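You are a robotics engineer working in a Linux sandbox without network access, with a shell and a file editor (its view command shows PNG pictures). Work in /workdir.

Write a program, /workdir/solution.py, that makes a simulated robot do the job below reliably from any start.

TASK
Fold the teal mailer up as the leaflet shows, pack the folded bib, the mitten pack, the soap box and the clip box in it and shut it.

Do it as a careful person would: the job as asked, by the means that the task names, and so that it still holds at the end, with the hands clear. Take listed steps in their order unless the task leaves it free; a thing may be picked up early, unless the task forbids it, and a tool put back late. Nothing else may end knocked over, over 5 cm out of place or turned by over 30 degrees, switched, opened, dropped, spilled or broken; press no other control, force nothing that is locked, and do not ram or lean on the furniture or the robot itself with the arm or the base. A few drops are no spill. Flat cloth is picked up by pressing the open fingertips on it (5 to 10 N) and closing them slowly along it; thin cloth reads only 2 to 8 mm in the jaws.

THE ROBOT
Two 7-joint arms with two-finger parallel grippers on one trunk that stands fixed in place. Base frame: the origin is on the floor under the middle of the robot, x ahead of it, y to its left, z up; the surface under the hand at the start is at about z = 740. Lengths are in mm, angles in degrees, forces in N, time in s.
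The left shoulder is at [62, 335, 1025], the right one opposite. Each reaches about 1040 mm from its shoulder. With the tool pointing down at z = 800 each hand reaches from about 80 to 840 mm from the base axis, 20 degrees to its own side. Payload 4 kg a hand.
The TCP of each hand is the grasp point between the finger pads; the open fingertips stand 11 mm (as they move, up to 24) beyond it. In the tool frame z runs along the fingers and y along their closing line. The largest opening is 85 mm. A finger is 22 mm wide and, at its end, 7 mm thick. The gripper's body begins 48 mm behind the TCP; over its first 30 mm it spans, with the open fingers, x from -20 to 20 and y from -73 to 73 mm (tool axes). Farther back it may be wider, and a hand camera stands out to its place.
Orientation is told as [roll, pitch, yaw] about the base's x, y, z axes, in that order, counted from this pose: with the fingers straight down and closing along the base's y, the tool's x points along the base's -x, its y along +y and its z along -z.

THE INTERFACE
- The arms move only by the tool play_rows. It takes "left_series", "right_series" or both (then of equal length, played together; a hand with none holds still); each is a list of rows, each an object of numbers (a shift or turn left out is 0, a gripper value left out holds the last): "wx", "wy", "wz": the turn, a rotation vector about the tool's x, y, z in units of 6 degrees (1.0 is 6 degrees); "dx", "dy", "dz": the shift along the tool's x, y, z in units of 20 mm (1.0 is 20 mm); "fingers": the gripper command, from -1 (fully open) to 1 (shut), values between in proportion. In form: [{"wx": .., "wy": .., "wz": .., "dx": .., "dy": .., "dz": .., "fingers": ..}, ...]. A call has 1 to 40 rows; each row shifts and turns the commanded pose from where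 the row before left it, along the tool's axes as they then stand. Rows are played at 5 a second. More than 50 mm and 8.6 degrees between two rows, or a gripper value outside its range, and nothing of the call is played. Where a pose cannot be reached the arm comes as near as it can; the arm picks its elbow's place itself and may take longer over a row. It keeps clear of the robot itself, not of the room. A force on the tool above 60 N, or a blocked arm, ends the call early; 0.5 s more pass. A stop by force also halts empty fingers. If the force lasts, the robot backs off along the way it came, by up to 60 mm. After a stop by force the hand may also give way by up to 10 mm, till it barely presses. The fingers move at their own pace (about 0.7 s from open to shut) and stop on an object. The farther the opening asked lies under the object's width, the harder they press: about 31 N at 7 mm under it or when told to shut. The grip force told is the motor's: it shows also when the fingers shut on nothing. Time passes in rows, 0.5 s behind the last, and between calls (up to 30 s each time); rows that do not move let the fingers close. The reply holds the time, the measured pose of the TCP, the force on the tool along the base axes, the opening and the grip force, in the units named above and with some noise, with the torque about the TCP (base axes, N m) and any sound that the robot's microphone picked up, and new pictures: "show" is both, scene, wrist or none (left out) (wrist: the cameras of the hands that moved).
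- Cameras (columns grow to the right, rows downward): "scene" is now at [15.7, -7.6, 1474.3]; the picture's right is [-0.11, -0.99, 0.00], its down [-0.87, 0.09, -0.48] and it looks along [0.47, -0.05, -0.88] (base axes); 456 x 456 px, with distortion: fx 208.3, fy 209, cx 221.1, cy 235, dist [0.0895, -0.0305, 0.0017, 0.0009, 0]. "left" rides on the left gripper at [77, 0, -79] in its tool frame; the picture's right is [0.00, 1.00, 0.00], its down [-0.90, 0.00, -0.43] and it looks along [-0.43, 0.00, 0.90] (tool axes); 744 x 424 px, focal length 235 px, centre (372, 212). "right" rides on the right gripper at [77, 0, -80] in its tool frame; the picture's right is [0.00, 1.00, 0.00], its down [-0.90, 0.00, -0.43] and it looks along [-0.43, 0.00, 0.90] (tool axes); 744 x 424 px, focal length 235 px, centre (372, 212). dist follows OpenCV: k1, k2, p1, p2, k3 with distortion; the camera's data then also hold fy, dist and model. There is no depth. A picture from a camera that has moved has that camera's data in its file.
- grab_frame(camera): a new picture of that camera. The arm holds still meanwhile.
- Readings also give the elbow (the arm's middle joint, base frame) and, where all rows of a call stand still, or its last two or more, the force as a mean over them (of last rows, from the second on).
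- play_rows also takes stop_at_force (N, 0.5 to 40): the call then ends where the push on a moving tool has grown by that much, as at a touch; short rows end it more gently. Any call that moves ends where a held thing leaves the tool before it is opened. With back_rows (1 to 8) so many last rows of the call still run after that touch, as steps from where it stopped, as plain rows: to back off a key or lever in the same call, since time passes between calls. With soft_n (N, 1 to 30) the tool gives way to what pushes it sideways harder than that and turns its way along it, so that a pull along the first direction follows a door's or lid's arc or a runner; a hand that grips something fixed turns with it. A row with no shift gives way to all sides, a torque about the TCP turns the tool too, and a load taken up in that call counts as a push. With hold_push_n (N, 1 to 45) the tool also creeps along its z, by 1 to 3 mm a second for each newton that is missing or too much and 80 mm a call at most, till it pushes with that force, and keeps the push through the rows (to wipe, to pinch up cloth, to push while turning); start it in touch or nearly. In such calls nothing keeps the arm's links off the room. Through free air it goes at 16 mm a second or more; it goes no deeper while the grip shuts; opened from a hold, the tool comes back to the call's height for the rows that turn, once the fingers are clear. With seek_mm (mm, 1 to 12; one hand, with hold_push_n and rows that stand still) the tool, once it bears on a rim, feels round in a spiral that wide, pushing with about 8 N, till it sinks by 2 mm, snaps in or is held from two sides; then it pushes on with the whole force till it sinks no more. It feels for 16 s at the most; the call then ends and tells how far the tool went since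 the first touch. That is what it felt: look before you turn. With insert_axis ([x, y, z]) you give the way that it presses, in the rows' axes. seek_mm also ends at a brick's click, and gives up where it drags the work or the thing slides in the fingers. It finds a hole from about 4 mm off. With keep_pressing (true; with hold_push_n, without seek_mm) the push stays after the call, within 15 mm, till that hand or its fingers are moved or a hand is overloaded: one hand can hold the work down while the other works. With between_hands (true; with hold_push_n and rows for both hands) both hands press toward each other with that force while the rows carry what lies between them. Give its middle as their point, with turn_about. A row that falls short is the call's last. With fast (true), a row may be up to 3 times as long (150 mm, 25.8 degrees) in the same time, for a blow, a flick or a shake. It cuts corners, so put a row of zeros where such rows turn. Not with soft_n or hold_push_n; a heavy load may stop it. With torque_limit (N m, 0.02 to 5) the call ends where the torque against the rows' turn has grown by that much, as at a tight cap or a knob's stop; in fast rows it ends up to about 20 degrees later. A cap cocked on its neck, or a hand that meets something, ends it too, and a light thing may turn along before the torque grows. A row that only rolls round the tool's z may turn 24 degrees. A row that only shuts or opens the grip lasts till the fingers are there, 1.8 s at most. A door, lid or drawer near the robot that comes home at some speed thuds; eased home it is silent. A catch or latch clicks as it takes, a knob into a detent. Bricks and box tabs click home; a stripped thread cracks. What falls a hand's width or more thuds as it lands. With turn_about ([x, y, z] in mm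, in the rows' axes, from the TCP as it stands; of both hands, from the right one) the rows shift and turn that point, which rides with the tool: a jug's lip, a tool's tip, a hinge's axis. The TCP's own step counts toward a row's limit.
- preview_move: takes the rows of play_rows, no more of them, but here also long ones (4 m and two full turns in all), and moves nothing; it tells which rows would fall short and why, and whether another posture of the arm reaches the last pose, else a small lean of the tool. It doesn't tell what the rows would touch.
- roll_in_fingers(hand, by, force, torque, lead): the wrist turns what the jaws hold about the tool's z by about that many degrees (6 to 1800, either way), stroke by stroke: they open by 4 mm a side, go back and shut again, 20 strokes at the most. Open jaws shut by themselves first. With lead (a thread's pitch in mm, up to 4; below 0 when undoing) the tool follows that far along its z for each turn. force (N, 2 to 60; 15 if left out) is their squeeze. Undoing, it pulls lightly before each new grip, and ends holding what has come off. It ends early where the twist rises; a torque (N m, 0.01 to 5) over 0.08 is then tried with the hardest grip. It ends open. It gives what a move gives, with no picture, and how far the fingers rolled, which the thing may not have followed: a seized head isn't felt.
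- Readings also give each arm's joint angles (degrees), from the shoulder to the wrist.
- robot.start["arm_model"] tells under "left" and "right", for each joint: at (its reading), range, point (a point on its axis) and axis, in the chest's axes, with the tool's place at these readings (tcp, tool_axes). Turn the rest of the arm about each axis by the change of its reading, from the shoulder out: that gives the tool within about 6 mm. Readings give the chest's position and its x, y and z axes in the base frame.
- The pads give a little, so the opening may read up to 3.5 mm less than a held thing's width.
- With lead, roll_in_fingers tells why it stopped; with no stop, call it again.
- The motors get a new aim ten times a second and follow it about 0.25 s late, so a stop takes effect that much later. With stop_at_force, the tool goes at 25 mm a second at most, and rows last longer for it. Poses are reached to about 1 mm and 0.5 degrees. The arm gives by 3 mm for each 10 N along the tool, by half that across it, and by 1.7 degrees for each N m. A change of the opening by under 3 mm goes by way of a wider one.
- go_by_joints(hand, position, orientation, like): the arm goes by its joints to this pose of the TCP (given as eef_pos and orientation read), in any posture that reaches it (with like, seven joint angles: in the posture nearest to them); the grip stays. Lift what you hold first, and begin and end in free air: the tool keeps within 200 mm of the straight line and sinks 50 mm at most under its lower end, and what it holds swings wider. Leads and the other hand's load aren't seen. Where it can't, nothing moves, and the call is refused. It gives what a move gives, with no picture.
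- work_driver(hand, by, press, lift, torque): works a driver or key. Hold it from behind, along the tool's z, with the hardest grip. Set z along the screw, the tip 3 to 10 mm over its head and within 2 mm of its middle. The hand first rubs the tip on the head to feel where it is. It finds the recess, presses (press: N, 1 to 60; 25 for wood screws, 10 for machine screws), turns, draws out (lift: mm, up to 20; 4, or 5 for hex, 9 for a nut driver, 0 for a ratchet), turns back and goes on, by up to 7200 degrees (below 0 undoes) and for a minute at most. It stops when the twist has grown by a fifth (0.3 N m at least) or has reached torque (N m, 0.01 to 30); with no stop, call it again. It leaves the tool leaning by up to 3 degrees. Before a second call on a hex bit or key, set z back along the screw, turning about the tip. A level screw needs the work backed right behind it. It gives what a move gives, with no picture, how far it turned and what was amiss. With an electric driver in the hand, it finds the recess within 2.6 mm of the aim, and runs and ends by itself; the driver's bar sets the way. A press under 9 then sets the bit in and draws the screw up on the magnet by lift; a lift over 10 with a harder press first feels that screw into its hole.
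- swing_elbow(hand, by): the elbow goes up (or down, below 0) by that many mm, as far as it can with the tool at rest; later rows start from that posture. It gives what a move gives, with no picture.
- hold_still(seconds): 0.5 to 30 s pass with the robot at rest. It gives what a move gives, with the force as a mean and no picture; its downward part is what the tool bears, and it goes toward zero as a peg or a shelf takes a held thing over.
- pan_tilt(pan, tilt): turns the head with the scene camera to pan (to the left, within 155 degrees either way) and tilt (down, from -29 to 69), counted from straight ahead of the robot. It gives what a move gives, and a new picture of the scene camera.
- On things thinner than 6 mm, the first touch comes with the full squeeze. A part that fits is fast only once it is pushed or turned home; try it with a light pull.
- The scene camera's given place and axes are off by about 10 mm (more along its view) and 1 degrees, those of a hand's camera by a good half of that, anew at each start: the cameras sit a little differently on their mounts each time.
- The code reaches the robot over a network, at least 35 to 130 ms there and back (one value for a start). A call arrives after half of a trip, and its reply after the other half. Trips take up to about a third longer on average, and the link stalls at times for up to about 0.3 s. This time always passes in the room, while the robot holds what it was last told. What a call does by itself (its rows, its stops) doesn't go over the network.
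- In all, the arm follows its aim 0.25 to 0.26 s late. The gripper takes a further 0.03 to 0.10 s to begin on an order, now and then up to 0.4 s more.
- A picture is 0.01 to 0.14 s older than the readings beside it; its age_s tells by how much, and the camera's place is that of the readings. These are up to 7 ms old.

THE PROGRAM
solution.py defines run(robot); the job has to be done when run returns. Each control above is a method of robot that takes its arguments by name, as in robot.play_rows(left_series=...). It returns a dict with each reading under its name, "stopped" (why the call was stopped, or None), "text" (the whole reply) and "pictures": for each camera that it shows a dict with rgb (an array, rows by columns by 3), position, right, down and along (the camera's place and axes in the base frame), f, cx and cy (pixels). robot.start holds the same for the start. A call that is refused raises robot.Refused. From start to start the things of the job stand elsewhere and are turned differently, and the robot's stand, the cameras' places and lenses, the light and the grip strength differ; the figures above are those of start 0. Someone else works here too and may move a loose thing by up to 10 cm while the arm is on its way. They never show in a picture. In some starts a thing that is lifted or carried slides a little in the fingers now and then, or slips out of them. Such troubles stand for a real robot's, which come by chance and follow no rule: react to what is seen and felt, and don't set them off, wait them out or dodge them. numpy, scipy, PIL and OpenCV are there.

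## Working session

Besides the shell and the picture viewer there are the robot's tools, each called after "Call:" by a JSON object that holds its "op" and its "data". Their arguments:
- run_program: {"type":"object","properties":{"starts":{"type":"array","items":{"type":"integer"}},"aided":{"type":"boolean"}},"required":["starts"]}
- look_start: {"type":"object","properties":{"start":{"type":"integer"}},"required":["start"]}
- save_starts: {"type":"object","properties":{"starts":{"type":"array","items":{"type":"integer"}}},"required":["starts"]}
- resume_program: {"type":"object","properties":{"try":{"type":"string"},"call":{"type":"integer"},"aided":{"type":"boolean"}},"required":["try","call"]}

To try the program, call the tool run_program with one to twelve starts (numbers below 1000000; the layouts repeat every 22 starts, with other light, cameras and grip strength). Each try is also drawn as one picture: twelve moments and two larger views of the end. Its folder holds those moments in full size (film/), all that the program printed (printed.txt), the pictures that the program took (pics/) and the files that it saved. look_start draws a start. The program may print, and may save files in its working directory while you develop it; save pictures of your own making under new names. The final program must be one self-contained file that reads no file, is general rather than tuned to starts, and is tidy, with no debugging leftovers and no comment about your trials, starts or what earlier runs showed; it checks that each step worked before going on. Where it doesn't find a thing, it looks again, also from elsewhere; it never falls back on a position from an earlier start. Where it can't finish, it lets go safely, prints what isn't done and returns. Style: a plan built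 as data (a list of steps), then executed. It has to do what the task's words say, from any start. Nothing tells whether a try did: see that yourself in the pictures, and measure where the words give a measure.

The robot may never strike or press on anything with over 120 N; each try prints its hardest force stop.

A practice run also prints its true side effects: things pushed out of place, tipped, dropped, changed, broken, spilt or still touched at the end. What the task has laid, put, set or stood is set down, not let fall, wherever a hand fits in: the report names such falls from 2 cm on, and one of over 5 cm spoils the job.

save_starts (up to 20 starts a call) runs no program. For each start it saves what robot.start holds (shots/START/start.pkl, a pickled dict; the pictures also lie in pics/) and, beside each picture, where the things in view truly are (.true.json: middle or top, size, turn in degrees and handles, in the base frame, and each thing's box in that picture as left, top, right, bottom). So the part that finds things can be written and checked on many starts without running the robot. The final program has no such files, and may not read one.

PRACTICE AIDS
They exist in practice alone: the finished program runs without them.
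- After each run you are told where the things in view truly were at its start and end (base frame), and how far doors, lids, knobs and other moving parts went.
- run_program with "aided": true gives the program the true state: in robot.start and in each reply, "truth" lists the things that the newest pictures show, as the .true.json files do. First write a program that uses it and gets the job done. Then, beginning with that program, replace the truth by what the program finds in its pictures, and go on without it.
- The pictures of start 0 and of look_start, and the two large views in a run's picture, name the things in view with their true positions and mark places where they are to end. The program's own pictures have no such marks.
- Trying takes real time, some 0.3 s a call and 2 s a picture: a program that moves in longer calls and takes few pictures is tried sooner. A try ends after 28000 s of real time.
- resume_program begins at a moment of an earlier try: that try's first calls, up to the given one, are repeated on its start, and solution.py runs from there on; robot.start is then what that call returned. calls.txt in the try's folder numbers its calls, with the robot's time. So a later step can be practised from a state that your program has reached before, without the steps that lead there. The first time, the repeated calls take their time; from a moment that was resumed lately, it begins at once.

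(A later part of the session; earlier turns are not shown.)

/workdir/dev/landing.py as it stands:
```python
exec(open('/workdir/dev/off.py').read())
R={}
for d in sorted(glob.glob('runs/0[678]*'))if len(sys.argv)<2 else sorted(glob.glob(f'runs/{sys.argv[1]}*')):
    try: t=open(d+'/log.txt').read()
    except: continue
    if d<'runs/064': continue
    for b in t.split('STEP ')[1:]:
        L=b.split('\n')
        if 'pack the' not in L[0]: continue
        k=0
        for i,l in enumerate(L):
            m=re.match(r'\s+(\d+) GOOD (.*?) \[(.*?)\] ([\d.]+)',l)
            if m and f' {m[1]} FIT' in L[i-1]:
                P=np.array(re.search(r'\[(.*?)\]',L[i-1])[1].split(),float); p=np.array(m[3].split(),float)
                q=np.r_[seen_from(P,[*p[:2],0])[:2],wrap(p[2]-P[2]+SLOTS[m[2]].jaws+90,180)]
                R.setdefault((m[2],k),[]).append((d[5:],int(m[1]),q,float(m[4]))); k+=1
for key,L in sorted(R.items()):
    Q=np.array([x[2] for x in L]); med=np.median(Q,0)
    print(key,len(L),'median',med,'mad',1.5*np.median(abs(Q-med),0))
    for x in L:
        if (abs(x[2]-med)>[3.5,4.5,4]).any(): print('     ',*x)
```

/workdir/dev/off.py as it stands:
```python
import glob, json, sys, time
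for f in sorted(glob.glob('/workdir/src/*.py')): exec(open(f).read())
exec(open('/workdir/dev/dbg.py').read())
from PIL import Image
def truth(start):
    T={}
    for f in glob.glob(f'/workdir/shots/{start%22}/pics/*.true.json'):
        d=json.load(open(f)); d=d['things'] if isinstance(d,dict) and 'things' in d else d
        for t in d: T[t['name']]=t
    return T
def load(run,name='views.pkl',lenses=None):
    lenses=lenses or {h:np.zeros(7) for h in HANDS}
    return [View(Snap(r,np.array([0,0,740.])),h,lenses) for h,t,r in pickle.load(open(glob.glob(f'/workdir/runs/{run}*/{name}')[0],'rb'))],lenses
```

```bash
cd /workdir; python dev/landing.py 085; for s in 97 110; do echo == $s; sed -n '/^STEP 19/,$p' runs/085_start$s/log.txt | tail -n +22 | head -42| cut -c1-135; done; echo == 111; sed -n '/^STEP 18/,$p' runs/085_start111/log.txt | cut -c1-175
```

```text
('clip box', 0) 6 median [  1.5 -18.   -0.5] mad [0.5 3.9 0.5]
      085_start109 478 [ 1.8 34.8 -1.5] 0.0
('clip box', 1) 1 median [  1.8 -18.2  -0.7] mad [0. 0. 0.]
('folded bib', 0) 11 median [-26.    3.2   0.4] mad [2.6 2.  0.5]
('folded bib', 1) 11 median [-66.8   3.4   0.1] mad [2.2 2.5 1.1]
      085_start104 315 [-62.3   2.5   0.1] 0.42
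      085_start108 293 [-58.9   1.3  -0.2] 0.5
      085_start112 320 [-60.2   6.6   0.9] 0.41
      085_start179 339 [-58.    2.7  -0.6] 0.55
('folded bib', 2) 7 median [-59.8   3.    0. ] mad [1.6 0.7 0.6]
('mitten pack', 0) 11 median [25.5  2.7  0.3] mad [1.4 2.  0.5]
      085_start109 376 [-57.6 -12.8   1.5] 0.0
      085_start97 391 [25.   9.5  0.3] 0.58
('mitten pack', 1) 11 median [69.2  3.1 -0.3] mad [4.1 1.9 1. ]
      085_start104 357 [58.2  1.8 -0.8] 0.59
      085_start108 337 [60.7  1.1 -1. ] 0.59
      085_start109 406 [28.4  3.8  0.5] 0.58
      085_start112 363 [63.4  8.1  2.4] 0.47
      085_start179 399 [58.   2.9  0.4] 0.47
      085_start97 409 [71.2  8.5 -0.3] 0.47
('mitten pack', 2) 8 median [70.2  4.8  0.1] mad [2.2 1.7 1.8]
      085_start112 376 [59.3  5.3  2.2] 0.47
('mitten pack', 3) 7 median [70.2  3.5  0.4] mad [2.6 2.  1.2]
      085_start109 434 [59.7  2.9  1. ] 0.55
('mitten pack', 4) 6 median [70.3  4.1  0. ] mad [1.8 0.7 0.7]
      085_start103 402 [60.3  4.3  0.3] 0.56
('mitten pack', 5) 5 median [70.9  4.6 -0.5] mad [2.5 0.5 1.2]
('mitten pack', 6) 5 median [70.1  3.3  0. ] mad [1.9 1.4 1.2]
('mitten pack', 7) 5 median [70.6  3.8 -0.2] mad [3.9 1.5 1.2]
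      085_start110 444 [62.5  4.7 -1.6] 0.53
('soap box', 0) 6 median [ 1.  27.2 -0.1] mad [1.1 0.9 1.3]
      085_start179 425 [ 1.7 22.5  1.4] 0.65
== 97
   391 GOOD mitten pack [ 32.  522.8  89. ] 0.58 err[ 0.  -2.2 -0. ]
392 1165s play l tip[  0.2   4.9 288.5] F[-0.1 -0.7 -0.3] w40.4 j7 122 oF[-0.7 -0.1  0. ] 
393 1176s go_b l tip[166.6 -12.6 289.2] F[-0.1 -0.1 -0.5] w40.4 j7 -82 oF[0.5 0.3 0.4] 
394 1178s play l tip[106.7 -11.4 114.4] F[-0.2 -0.4 -0.5] w40.4 j7 -74 oF[0.2 0.3 0.2] 
395 1179s play l tip[105.8 -11.6  79.5] F[-0.5  0.   0.3] w40.4 j7 -71 oF[-0.4 -0.5  0. ] 
396 1182s play l tip[107.7 -11.5  63.7] F[ 0.4 -0.7  1.3] w40.4 j7 -69 oF[-0.4 -0.   0.3] stopped in row 11 (left hand): the force on t
397 1184s play l tip[107.4 -11.   63.4] F[ 0.3 -1.3  9. ] w40.8 j7 -69 oF[-0.4  0.6  0.8] 
398 1185s play r tip[309.8   0.4 289.4] F[ 0.  -0.1 -0.3] w0.1 j7 82 oF[ 0.3 -0.9 10.3] 
399 1188s go_b r tip[ -9.3 -21.  288.6] F[ 0.2 -0.8 -0.7] w0.1 j7 122 oF[ 0.9 -0.8  9.6] 
400 1190s play r tip[-9.3  9.5 76.3] F[ 0.7  0.7 -0.2] w0.1 j7 113 oF[ 1.2 -1.1  9.5] 
401 1193s play r tip[-9.1  9.1 15.9] F[-0.5  0.1  0. ] w0.1 j7 109 oF[ 0.8 -0.7 10.2] 
402 1197s play r tip[36.1  9.5 15.9] F[0.2 0.  0. ] w0.1 j7 111 oF[ 0.6 -1.5  9.5] 
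403 1198s play r tip[ 31.3 -10.1  91.1] F[-0.2  0.3  0.1] w0.1 j7 114 oF[ 0.8 -0.5  9.5] 
404 1200s play r tip[ 33.3  -9.2 292.8] F[-0.5 -0.   0.5] w0.1 j7 126 oF[ 1.3 -0.6  8.6] 
406 1204s play r tip[ 30.3 -10.6 289.1] F[-0.2  0.5 -1.1] w85.2 j7 125 oF[ 1.2 -1.4  9.7] 
408 1206s go_b r tip[  0.1   6.3 288.8] F[ 0.3  0.8 -1.4] w85.2 j7 130 oF[ 1.1 -0.5  9. ] 
   409 FIT True sup 0.87/226 [  3.9 513.8  -0.4] err[-2.1 -0.2  0.6] t0 Li=-3/0 (0.4s)
   409 GOOD mitten pack [ 75.2 521.8  89.3] 0.47 err[-1.8 -2.2  0.3]
410 1208s play r tip[  3.4   7.5 288.9] F[-0.4  0.2 -0.3] w0.0 j7 130 oF[ 1.6 -0.7  9.3] 
411 1210s go_b r tip[ 55.  -21.1 289.3] F[0.1 0.3 0.2] w0.0 j7 128 oF[ 1.3 -0.7  9.6] 
412 1212s play r tip[54.   8.1 80.4] F[0.1 0.  0.5] w0.0 j7 118 oF[ 1.6 -0.9  9.5] 
413 1215s play r tip[53.5  8.4 35.4] F[ 0.5  0.4 -0.3] w0.0 j7 114 oF[ 0.4 -0.2  9.2] 
414 1218s play r tip[54.   8.5 21.7] F[0.6 0.1 1.3] w0.0 j7 113 oF[ 0.9 -0.6 10.2] stopped in row 10 (right hand): the force on the too
415 1220s play r tip[39.2  1.8 19.3] F[-3.   1.6  3.7] w0.0 j7 111 oF[ 1.  -0.4  9.5] 
416 1222s play r tip[ 32.3 -10.8  89.2] F[-0.1  0.3  0.1] w0.0 j7 114 oF[ 2.1 -1.   9.7] 
418 1225s play r tip[ 29.5 -12.9 289.7] F[-0.6  0.4  0.5] w0.0 j7 126 oF[ 1.5 -0.4  9. ] 
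420 1228s play r tip[ 31.6 -11.7 288.3] F[ 0.5 -0.4  0.7] w84.9 j7 126 oF[0.4 0.3 8.7] 
421 1230s go_b r tip[  0.4   6.9 288.2] F[-0.2 -0.2 -0.1] w84.9 j7 131 oF[ 1.  -0.6  8.7] 
   422 FIT True sup 0.87/225 [  4.  512.9  -0.5] err[-2.  -0.1  0.5] t0 Li=-2/0 (0.4s)
   422 GOOD mitten pack [ 75.8 518.9  88.2] 0.47 err[-2.2 -3.1 -0.8]
423 1232s play r tip[ -1.    7.9 288. ] F[ 0.7  0.2 -0.6] w0.1 j7 131 oF[ 1.2 -0.7  9.7] 
424 1234s go_b r tip[ 55.7 -23.5 288.2] F[0.1 0.1 0.2] w0.1 j7 128 oF[ 1.  -0.8  9.7] 
425 1237s play r tip[54.6  9.6 82.2] F[-0.3 -0.3  0.6] w0.1 j7 117 oF[ 1.7 -1.6  9.9] 
427 1241s play r tip[55.6  4.5 35.7] F[-0.7 -0.   0.2] w0.1 j7 113 oF[ 1.7 -0.9  9.8] 
428 1243s play r tip[54.4  5.4 21.6] F[-0.3 -1.3  1.1] w0.1 j7 112 oF[ 1.1 -0.1  9.2] stopped in row 10 (right hand): the force on the 
429 1246s play r tip[38.4  0.3 15.5] F[ 0.3  0.5 -0.9] w0.1 j7 110 oF[ 1.  -0.7  9.9] 
430 1248s play r tip[29.2 -9.7 88.6] F[ 0.2 -0.5 -0.6] w0.1 j7 114 oF[ 1.3 -0.   9.5] 
431 1250s play r tip[ 29.4  -7.4 291.3] F[-0.4  0.2  0.1] w0.1 j7 126 oF[ 1.2 -0.7  9.3] 
433 1253s play r tip[ 29.5 -10.4 288.1] F[1.1 0.4 0.3] w84.9 j7 126 oF[ 0.6 -1.2  8.8] 
435 1256s go_b r tip[ -0.4   6.8 288.4] F[-0.2 -0.3 -0.1] w84.9 j7 130 oF[ 1.  -1.   8.9] 
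   436 FIT True sup 0.87/228 [  4.1 512.8  -0.6] err[-1.9 -0.2  0.4] t0 Li=-3/0 (0.3s)
   436 GOOD mitten pack [ 76.6 518.2  88.6] 0.47 err[-2.4 -2.8 -0.4]
== 110
358 1056s play l tip[ -0.9   4.2 289.4] F[-0.4 -0.1 -0.1] w40.0 j7 132 oF[-0.3 -0.6 -0.5] 
359 1067s go_b l tip[167.2 -11.9 288.9] F[-0.8 -0.4  0.5] w40.0 j7 -82 oF[-0.1  0.9 -0.1] 
360 1069s play l tip[106.1 -12.3 113.3] F[-0.1  0.4  0.1] w40.0 j7 -74 oF[-0.3 -0.4  0.6] 
361 1070s play l tip[106.8 -13.2  77.4] F[0.  0.5 1. ] w40.0 j7 -71 oF[ 0.5  0.  -0.3] 
362 1073s play l tip[106.2 -12.2  64.6] F[0.  0.2 1.1] w40.0 j7 -70 oF[ 0.6 -0.1 -0.1] stopped in row 10 (left hand): the force on the 
363 1075s play l tip[106.1 -11.7  64.3] F[-0.7  0.1  8.5] w40.5 j7 -69 oF[ 0.2 -0.4 -0.2] 
364 1076s play r tip[310.6  -0.5 289.9] F[-0.6 -0.  -0.4] w0.4 j7 70 oF[-0.3 -0.8  9. ] 
365 1079s go_b r tip[ -7.9 -24.2 288.7] F[-0.6 -0.1  0.6] w0.4 j7 122 oF[-0.9 -0.1  8.7] 
366 1081s play r tip[-5.3  3.2 76. ] F[-0.3 -0.   0.9] w0.4 j7 113 oF[ 1.2 -1.9  9.4] 
368 1086s play r tip[-8.   6.6 15.7] F[0.1 0.5 0.2] w0.4 j7 109 oF[ 0.8 -0.3  8.5] 
369 1089s play r tip[33.9  6.3 15.6] F[ 0.6 -0.5 -0.3] w0.4 j7 110 oF[ 1.  -0.6  9.9] 
370 1090s play r tip[28.9 -8.3 90.9] F[-0.2 -0.9  0.1] w0.4 j7 114 oF[ 1.2 -0.3 10.7] 
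371 1092s play r tip[ 26.3  -6.9 289.5] F[ 0.7  0.7 -0.1] w0.4 j7 126 oF[ 0.2 -0.9  9.2] 
373 1095s play r tip[ 26.7  -5.8 288.1] F[-0.8  0.1 -0.1] w85.1 j7 126 oF[ 0.7 -0.7  9.9] 
374 1097s go_b r tip[ -0.6   7.  288.8] F[-0.4  0.4  0.5] w85.1 j7 130 oF[ 1.3 -0.7  8.5] 
   375 FIT True sup 0.85/247 [  2.9 517.6  -0.9] err[-0.1  0.6  0.1] t0 Li=-2/0 (0.5s)
   375 GOOD mitten pack [ 72.7 520.8  87.9] 0.48 err[-0.3 -2.2 -0.1]
376 1099s play r tip[  1.5   7.6 288.1] F[ 0.3  0.2 -0.2] w0.0 j7 131 oF[ 0.8 -0.9  9.6] 
377 1101s go_b r tip[ 55.6 -26.2 289.1] F[-0.7 -0.2  0.1] w0.0 j7 127 oF[ 0.9 -0.1  9.4] 
378 1104s play r tip[52.5  3.9 82.5] F[-0.4  0.8 -0.1] w0.0 j7 117 oF[ 1.1 -0.9  9.3] 
379 1106s play r tip[53.4  2.8 36.3] F[0.1 0.6 0.3] w0.0 j7 113 oF[ 0.4 -1.2  9.7] 
380 1109s play r tip[53.7  3.  21.5] F[-0.3  0.4  0. ] w0.0 j7 113 oF[-0.1 -0.7  9.3] stopped in row 10 (right hand): the force on the 
381 1111s play r tip[39.7  3.5 23.2] F[-1.3  1.2  4.7] w0.0 j7 112 oF[ 1.4 -0.7  9.2] 
382 1112s play r tip[ 32.  -10.4  87.5] F[-0.5  0.1 -0.9] w0.0 j7 115 oF[ 1.2 -0.7  8.6] 
384 1116s play r tip[ 31.2 -11.7 289.8] F[0.6 0.2 0.2] w0.0 j7 127 oF[ 1.3 -1.  10.2] 
385 1117s play r tip[ 31.5 -10.8 288.7] F[ 0.9 -0.6  0.1] w85.3 j7 126 oF[-0.  -0.8  9.2] 
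386 1119s go_b r tip[ -0.6   6.4 288.7] F[-0.   0.1 -0.1] w85.3 j7 131 oF[ 0.6 -0.8  9.1] 
   387 FIT True sup 0.86/251 [  2.8 517.4  -0.8] err[-1.2  0.4  0.2] t0 Li=-2/0 (0.5s)
   387 GOOD mitten pack [ 73.  520.7  89. ] 0.48 err[-0.  -2.3  1. ]
388 1121s play r tip[  0.5   7.3 288.4] F[ 0.2 -0.6  0.4] w0.0 j7 131 oF[ 0.6 -0.7  9.3] 
389 1123s go_b r tip[ 55.7 -26.1 288.4] F[-0.1 -0.  -0.5] w0.0 j7 128 oF[ 1.3 -0.2  9.1] 
390 1125s play r tip[53.6  4.6 83.1] F[-0.1 -0.3  0.3] w0.0 j7 117 oF[ 1.3 -0.6  9.4] 
391 1128s play r tip[53.1  3.7 36.3] F[-0.2 -0.1 -0.3] w0.0 j7 113 oF[ 1.3 -0.6  9.2] 
392 1130s play r tip[53.3  3.9 21.5] F[-0.1 -1.5 -0.6] w0.0 j7 112 oF[ 0.6 -1.5  9.2] stopped in row 11 (right hand): the force on the 
393 1132s play r tip[40.6  4.7 23.1] F[-0.4  1.1  6.2] w0.0 j7 111 oF[0.  0.  9.5] 
394 1134s play r tip[ 31.9 -12.2  87.6] F[-0.6 -0.1  0. ] w0.0 j7 114 oF[ 1.8 -0.8 10.2] 
396 1137s play r tip[ 31.3 -11.8 288.9] F[-0.2  0.5  0.3] w0.0 j7 126 oF[ 0.6 -1.3  9.7] 
397 1139s play r tip[ 30.6 -11.4 287.7] F[-0.   0.1  0.8] w85.2 j7 126 oF[ 0.7 -1.   9.2] 
398 1141s go_b r tip[ -0.2   6.8 288.4] F[ 0.4 -0.5 -1.1] w85.2 j7 130 oF[ 1.1 -0.3  8.8] 
   399 FIT True sup 0.85/252 [  3.4 517.4  -0.9] err[-0.6  0.4  0.1] t0 Li=-2/0 (0.5s)
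   399 GOOD mitten pack [ 73.7 521.1  88.7] 0.49 err[-0.3 -2.9  0.7]
400 1143s play r tip[ -0.3   7.  288.5] F[0.5 0.1 0.4] w0.0 j7 131 oF[ 0.4 -1.1  9.7] 
== 111
STEP 18 pack the folded bib call 260 real 1137s
262 887s go_b r tip[309.7   0.1 290.5] F[-0.2  0.7 -0.2] w85.3 j7 77 oF[-0.6 -0.5  0.4] 
263 891s go_b l tip[302.9 -30.1 288.9] F[0.1 0.5 0.3] w85.3 j7 95 oF[ 0.2 -1.1  0.3] 
264 895s play l tip[274.2 245.2  86.3] F[0.  0.4 0.5] w85.3 j7 97 oF[ 0.6  0.6 -0.7] 
   266 GOOD folded bib [-317.2  775.9  161.2] 0.61 err[ 2.8 -1.1  0.2]
267 897s play l tip[277.6 251.2  36.4] F[ 0.2 -0.4  0.4] w61.8 j7 96 oF[-0.7 -0.1 -0.4] 
268 899s play l tip[282.6 253.5   5.6] F[-0.1 -0.6 -0.5] w61.8 j7 96 oF[0.5 0.6 0.1] 
269 900s play l tip[282.3 253.7   6.4] F[-0.  -1.  -0.3] w44.1 j7 96 oF[ 0.2 -0.2  0.1] 
270 902s play l tip[282.3 253.6   6.3] F[-0.7 -0.6  0.8] w44.1 j7 96 oF[ 0.4 -0.7  0.4] 
271 904s play l tip[273.9 250.9  51.2] F[ 0.3  0.3 -1.5] w44.1 j7 96 oF[ 0.9 -0.4 -0.6] 
272 906s play l tip[302.4 141.4  48.1] F[-0.1  0.7 -0.7] w0.2 j7 89 oF[ 0.1 -0.5  0.8] stopped in row 10 (left hand): the held thing left the tool; the commanded pose is now t
273 908s play l tip[303.  -30.   47.9] F[-0.2 -1.1  1.1] w0.2 j7 78 oF[-1.5 -0.3  0. ] 
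274 910s play l tip[303.7 -29.6 148. ] F[-0.1  0.  -0.2] w0.2 j7 86 oF[-0.2 -0.3  0.1] 
275 911s play l tip[302.7 -29.2 149.5] F[0.4 0.5 0.1] w85.4 j7 86 oF[-0.1  0.5 -0.2] 
276 913s go_b l tip[303.  -30.  149.7] F[0.2 0.9 0.2] w85.4 j7 71 oF[-0.2 -0.3  1.1] 
277 917s play l tip[269.9 248.9  86.1] F[-0.6  0.7  0.3] w85.4 j7 92 oF[0.2 0.3 0.1] 
   278 GOOD folded bib [-336.1  747.3  162.6] 0.60 err[3.9 0.3 1.6]
279 920s play l tip[302.8 -31.2  87.1] F[-0.1 -0.4  0.9] w85.4 j7 64 oF[ 0.  -0.3 -0.4] 
280 922s play l tip[302.6 -31.7 150.7] F[ 0.4 -0.6  0.3] w85.4 j7 71 oF[0.4 0.3 1.2] 
281 922s go_b l tip[302.7 -30.  149.7] F[-0.2  0.1 -0.5] w85.4 j7 70 oF[ 1.2 -0.5  0.5] 
282 926s play l tip[287.6 220.8  85.9] F[-0.1  0.   0.2] w85.4 j7 87 oF[-0.3 -0.5 -0.7] 
   283 GOOD folded bib [-336.   746.   161.6] 0.60 err[ 4.  -1.   0.6]
284 927s play l tip[296.3 222.5  37.2] F[-0.2 -0.2  0.4] w62.4 j7 86 oF[-0.4 -0.9  0.3] 
285 929s play l tip[301.7 222.9   6.8] F[-0.1 -0.2  0.3] w62.4 j7 85 oF[ 0.4  0.6 -0.2] 
286 930s play l tip[301.6 222.9   6.9] F[ 0.2 -0.2 -0.9] w44.4 j7 86 oF[-0.6 -0.4 -0.8] 
287 932s play l tip[301.7 222.8   6.7] F[-0.7 -0.7 -0.2] w44.1 j7 86 oF[-0.6 -0.3 -0.6] 
288 933s play l tip[294.4 220.7  51.8] F[-0.9  0.4 -0.5] w44.1 j7 87 oF[ 0.  -0.3  0.1] 
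289 937s play l tip[303.9 -30.1  52.6] F[-0.6  0.  -0.6] w44.1 j7 61 oF[ 0.3 -0.3  0.4] 
290 940s play l tip[304.1 -29.5 100.4] F[-0.  -0.7 -0.4] w44.1 j7 131 oF[-0.8  0.4  0. ] 
   291 FIT True sup 0.85/192 [-33.9 521.2  -0.7] err[1.1 1.2 0.3] t0 Li=-4/0 (0.3s)
292 943s play l tip[25.8  1.2 82.4] F[-0.1  0.1 -0.6] w0.0 j7 105 oF[-0.1  0.4 -0.1] stopped in row 12 (left hand): the held thing left the tool; the commanded pose is now the
293 944s play l tip[27.   2.  49.4] F[-0.4  0.1  0.7] w0.0 j7 102 oF[-0.6  0.2 -0.3] 
294 947s play l tip[ 27.8   3.3 286.8] F[ 0.9 -0.2 -0.4] w0.0 j7 121 oF[ 0.2 -0.9  0.6] 
295 948s play l tip[ 27.2   2.4 288.4] F[-0.  -0.4  0.5] w84.7 j7 120 oF[-0.6 -0.4 -0.6] 
296 950s go_b l tip[ -0.5   7.3 288. ] F[ 0.1 -0.  -0.3] w84.7 j7 134 oF[ 0.3  0.4 -0.4] 
   297 FIT True sup 0.94/246 [-35.  521.1  -0.5] err[-1.   1.1  0.5] t0 Li=0/0 (0.5s)
   297 GOOD folded bib None 0.00 err
298 952s go_b l tip[195.3 -45.9 310.2] F[0.1 0.5 1.1] w84.7 j7 154 oF[0.3 0.5 0.9] 
299 957s go_b r tip[264.8 -41.6 309.7] F[ 1.  -0.3  0.3] w85.3 j7 153 oF[-0.1 -0.1 -0.6] 
302 960s go_b l tip[196.3 154.8 289.5] F[-0.7  0.2  0.3] w84.7 j7 156 oF[-0.5  0.2  1. ] 
303 964s go_b r tip[263.3 158.1 290.2] F[ 0.   0.  -0.9] w85.3 j7 157 oF[ 0.5  0.2 -0.1] 
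   305 GOOD folded bib [-165.6  514.3   89. ] 0.62 err[-2.6 -0.7  1. ]
TROUBLE the folded bib is out of reach, or there is no room to set it aside
```

```bash
cd /workdir; ls; wc -l src/*.py; grep -n "^def \|^class \|^# ---\|    def " src/e_steps.py
```

```text
dev
keep
pics
runs
shots
solution.py
src
start0
  129 src/a_model.py
  297 src/b_hands.py
  334 src/c_vision.py
  156 src/d_paths.py
  792 src/e_steps.py
   49 src/f_plan.py
 1757 total
1:# ---------------------------------------------------------------- the steps
38:def outline_of(name):
42:def corners(name, place):
46:def under_flaps(name, place):
52:def agree(place, known):
56:def covered(shapes):
65:def distance_to(cells):
69:def hand_cloud(width):
75:class Job:
78:    def __init__(self, robot):
87:    def tool(self, hand, place=None):
91:    def headroom(self):
95:    def bench(self):
99:    def view(self, hand, spot=None):
104:    def park(self, hand):
109:    def survey_views(self, spots):
115:    def fitted(self, views, place, expected):
132:    def inspect(self, hand, expected=None, spots=LOOKOUTS):
144:    def find_blank(self, views):
155:    def view_of(self, place):
163:    def find_goods(self, views, names):
176:    def survey(self):
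185:    def table_top(self, views):
194:    def calibrate(self):
210:    def by_edge(self, u, depth):
215:    def along_edge(self, depth, u):
219:    def strain(self, place, poses):
224:    def easiest(self, places, poses):
227:    def facing_if_need_be(self, place, poses):
231:    def choose_places(self):
235:        def places_for(station):
244:    def room_left(self, station, stand, home):
252:    def in_the_way(self, room):
255:    def clear_way(self):
266:    def slide_blank(self):
279:    def stroke(self, u, change):
302:    def come_down(tool, spot):
307:    def pin(self, hand, spot, force):
319:    def unpin(self, hand):
326:    def crease_walls(self):
347:    def seize_front_edge(self, tilt):
367:    def bend(self, hand, crease):
384:    def stand_walls(self):
392:    def hold_front(self, hand, u):
414:    def held(self, hand):
419:    def carry_home(self, hand):
429:    def let_go(self, hand):
436:    def hand_over(self, hand):
440:    def raise_side(self, hand):
460:    def true_back_wall(self, hand):
476:    def roll_side(self, hand):
498:    def seat_tabs(tool):
518:    def blocked(self, to, name):
527:    def grasp_at(self, name, hand, jaws, tilt, bearing):
534:    def grasp(self, name, hands, all_jaws, leans):
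548:    def lane_to(self, hand, point, turn):
554:    def look_for(self, name):
565:    def retire(self, hand):
571:    def holds(self, grasp):
574:    def pick(self, name, hands, all_jaws, leans):
611:    def set_down(self, tool, tip):
616:    def free_spot(self, hand, name):
629:    def set_aside(self, name):
647:    def in_mailer(self, hand, name):
657:    def pack(self, name):
690:    def arrange(self, name, place):
711:    def push_out(self, tool, name, place, side):
720:    def draw_in(self, tool, name, place):
733:    def bend_tuck(self):
750:    def make_room_to_shut(self):
754:    def shut_lid(self):
779:    def clear_hands(self):
```

```bash
cd /workdir; cat src/*.py > keep/v7.py; sed -n '/# --- the goods/,/# --- shutting/p' src/e_steps.py
```

```text
(no output)
```

```bash
cd /workdir; sed -n 1,200p src/e_steps.py
```

```text
# ---------------------------------------------------------------- the steps

WORK_V = 510
SURVEY = [(230, 400, 400, 270), (230, 600, 380, 270)]
SURVEY_AGAIN = [(520, 200, 380, 240), (420, 480, 380, 240), (130, 640, 330, 200)]
LOOKOUTS = [(170, -40, 380, 270), (190, -90, 350, 215, 10)]
CALIBRATION = [(30, 40, 250, 180, 20), (130, 190, 300, 90, 10), (120, -60, 230, 270)]
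OVERHEAD = (0, -70, 300, 270)
FROM_BEHIND = [(130, 170, 270, 90, 10), (170, 130, 260, 120)]
PARKED = To(np.array([310, 0, 290]), upright(180))
PIN_TILTS = (15, 10, 0, -10, -20)
CREASING_POSES = [('left', on_back_wall(PIN_TILTS[-1])), ('right', under_front_edge(0))]
STANDING_POSES = [('left', ON_SIDE_FLAP), ('right', OFF_FRONT_WALL)]
FOLDING_POSES = list(product(HANDS, (push_wing(-25, {}), push_back_ear(-40, {'back': 90}), in_tray(9, 3))))
SHUTTING_POSES = [('right', leading_lid(0)), ('right', pinching_lid(72, 118)), ('left', ON_SIDE_WALL)]
FINGER_ROOM = [np.array([(-u, near), (u, near), (u, far), (-u, far)])
               for u, near, far in ((275, -70, 10), (205, 0, 140))]
SIDE_PANELS = ('outer', 'top', 'inner', 'front ear', 'back ear')
SPRUNG_SIDE = (52, 40, 70)
LANE = 270
CELL = 4.0
TABLE_GRID = grid(np.arange(-840, 840, CELL), np.arange(100, 1000, CELL), 0)
GLIMPSED, SEEN = 0.005, 0.21

# How a good goes in: the jaws close across it (0) or along it (90), with the hand at one of some leans and the
# fingertips so high on it. It is set down at a spot, so far over the floor as the fingers need to clear the goods
# beside it, and pushed on to its place, where the gripper would not fit.
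Slot = namedtuple('Slot', 'jaws leans grip_z spot gap place')
SLOTS = {
    'folded bib': Slot(0, (10, 20), 6.5, (-26, 2), 0, (-59, 2)),
    'mitten pack': Slot(0, (10, 20), 6.5, (26, 2), 0, (60, 2)),
    'soap box': Slot(90, (18,), 8, (2, 27), 13.5, (2, 27)),
    'clip box': Slot(90, (0, 10), 8, (2, -20), 12, (2, -20)),
}
Grasp = namedtuple('Grasp', 'hand jaws lean span to')


def outline_of(name):
    return np.array([(-1, -1), (1, -1), (1, 1), (-1, 1)]) * GOODS[name][:2] / 2


def corners(name, place):
    return laid(place, np.c_[outline_of(name), np.zeros(4)])


def under_flaps(name, place):
    """Whether a good at this place in the mailer lies where a wing or the tuck flap comes down."""
    us, vs, _ = corners(name, place).T
    return abs(us).max() > 85 or vs.min() < -50


def agree(place, known):
    return np.hypot(*(place - known)[:2]) < 14 and abs(wrap(place[2] - known[2], 180)) < 10


def covered(shapes):
    """The cells of the table under some convex outlines, each at its place."""
    cells = np.zeros(TABLE_GRID.shape[:2], np.uint8)
    for place, outline in shapes:
        points = laid(place, np.c_[outline, np.zeros(len(outline))]) - TABLE_GRID[0, 0]
        cv2.fillConvexPoly(cells, np.round(points[:, :2] / CELL).astype(np.int32), 1)
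    return cells > 0


def distance_to(cells):
    return cv2.distanceTransform((~cells).astype(np.uint8), cv2.DIST_L2, 5) * CELL


def hand_cloud(width):
    shares = np.linspace(0, 1, 9)[:, None, None, None]
    return np.concatenate([(part[:, None] * shares + part * (1 - shares)).reshape(-1, 3)
                           for part in gripper_parts(width)])


class Job:
    """What is known of the scene, and the steps that work on it."""

    def __init__(self, robot):
        self.body, self.card = Body(robot), Card()
        self.lenses = {hand: np.zeros(7) for hand in HANDS}
        self.place, self.angles, self.locked = np.zeros(3), {}, set()
        self.edge = self.station = self.stand = self.home = self.bare = self.room = None
        self.goods, self.grips, self.carrier = {}, {}, None

    # ------------------------------------------------------------ looking

    def tool(self, hand, place=None):
        return Tool(self.body, hand, self.place if place is None else place, mirrored=hand == 'left')

    @property
    def headroom(self):
        return max(150, on_card('tuck', {'back': self.angles.get('back', 0)}, [0, 298, 0])[2] + 50)

    @property
    def bench(self):
        """The frame that the hands keep their ways in: the mailer's, or the station's while the blank lies flat."""
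        return self.place if self.angles else self.station

    def view(self, hand, spot=None):
        if spot:
            self.tool(hand, (*self.place[:2], self.bench[2])).fly(camera_at(*spot), self.headroom)
        return View(self.body, hand, self.lenses)

    def park(self, hand):
        tool = self.tool(hand, self.bench)
        if np.linalg.norm(self.body.pose(hand)[0] - tool.above(PARKED, self.headroom)[0]) > 80:
            tool.fly(PARKED, self.headroom)

    def survey_views(self, spots):
        for spot in spots:
            for hand in HANDS:
                self.tool(hand, (0, 0, 0)).fly(camera_at(*spot), max(230, self.headroom))
            yield from (self.view(hand) for hand in HANDS)

    def fitted(self, views, place, expected):
        """Takes over the mailer's place and angles from the views, if they bear them out."""
        angles = {**self.angles, **expected}
        free = [name for name in PANELS if name in angles and name not in self.locked]
        for name in free:
            if name in expected:
                low = min(self.angles.get(name, 0), angles[name] - 20) - 10
                angles[name] = self.card.scan(views, place, angles, name, low, angles[name] + 30)
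            elif name in ('back', 'lid'):
                angles[name] = self.card.scan(views, place, angles, name, angles[name] - 20, angles[name] + 20)
        place, angles = self.card.fit(views, place, angles, free)
        support = self.card.support(views, place, angles)
        if len(support) < 60 or support.mean() < 0.6:
            return False
        self.place, self.angles = place, angles
        return True

    def inspect(self, hand, expected=None, spots=LOOKOUTS):
        """Looks at the mailer for its place and angles; `expected` has guesses for creases that were just bent."""
        views, expected = [], expected or {}
        for spot in spots:
            views.append(self.view(hand, spot))
            if self.fitted(views, self.place, expected):
                return
            guess = self.card.search(views, self.place, {**self.angles, **expected}, 112, 32)
            if self.fitted(views, guess, expected):
                return
        raise Trouble('the mailer is not to be made out')

    def find_blank(self, views):
        middle = teal_middle(views)
        if middle is None:
            return False
        guesses = [self.card.search(views, np.r_[laid((*middle[:2], angle), [0, -70, 0])[:2], angle], {}, 32, 16)
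                   for angle in range(0, 360, 30)]
        place = max(guesses, key=lambda guess: self.card.support(views, guess, {}).mean())
        self.place, _ = self.card.fit(views, place, {}, lenses=self.lenses, reaches=(8, 4, 2))
        self.edge = table_edge(views, self.place)
        return self.edge is not None and self.card.support(views, self.place, {}).mean() > 0.75

    def view_of(self, place):
        """A view that shows a place on the table clear of the nearer hand's fingers."""
        hand = HANDS[int(place[0] > 0)]
        u, v, _ = -self.body.stretch(hand, To([*place[:2], 0], upright(0)))
        tool = Tool(self.body, hand, (*place[:2], np.degrees(np.arctan2(v, u))))
        tool.fly(camera_at(110, 0, 380, 0), max(230, self.headroom))
        return self.view(hand)

    def find_goods(self, views, names):
        """Notes where these goods lie, with one more view of any that barely shows; tells whether all were found."""
        table = np.r_[laid(self.edge, [0, 290, 0])[:2], self.edge[2]], (560, 268)
        for name in names:
            place, score = find_good(views, name, *table)
            if GLIMPSED < score < SEEN:
                views.append(self.view_of(place))
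                place, score = find_good(views[-1:], name, *table)
            if score < SEEN:
                return False
            self.goods[name] = place
        return True

    def survey(self):
        views = []
        for spots in (SURVEY, SURVEY_AGAIN):
            views += self.survey_views(spots)
            if self.find_blank(views) and self.find_goods(views, GOODS):
                self.bare = self.table_top(views)
                return
        raise Trouble('the mailer, the table edge or one of the goods is not to be found')

    def table_top(self, views):
        """The cells of the mailer's table that hold nothing but the mailer and the goods."""
        ours = covered([(self.place, panel.outline) for panel in PANELS.values()]
                       + [(place, outline_of(name)) for name, place in self.goods.items()])
        top = bare_table(views, TABLE_GRID) | (distance_to(ours) < 24)
        top &= seen_from(self.edge, TABLE_GRID)[..., 1] > 0
        labels = cv2.connectedComponents(cv2.medianBlur(top.astype(np.uint8), 3), connectivity=4)[1]
        return labels == np.median(labels[ours & top])

    def calibrate(self):
        """Finds the hand cameras' errors from views of the flat blank from all sides."""
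        self.inspect('right')
        views = []
        for hand in HANDS:
            self.park(other(hand))
            views += [self.view(hand, spot) for spot in LOOKOUTS[:1] + CALIBRATION]
```

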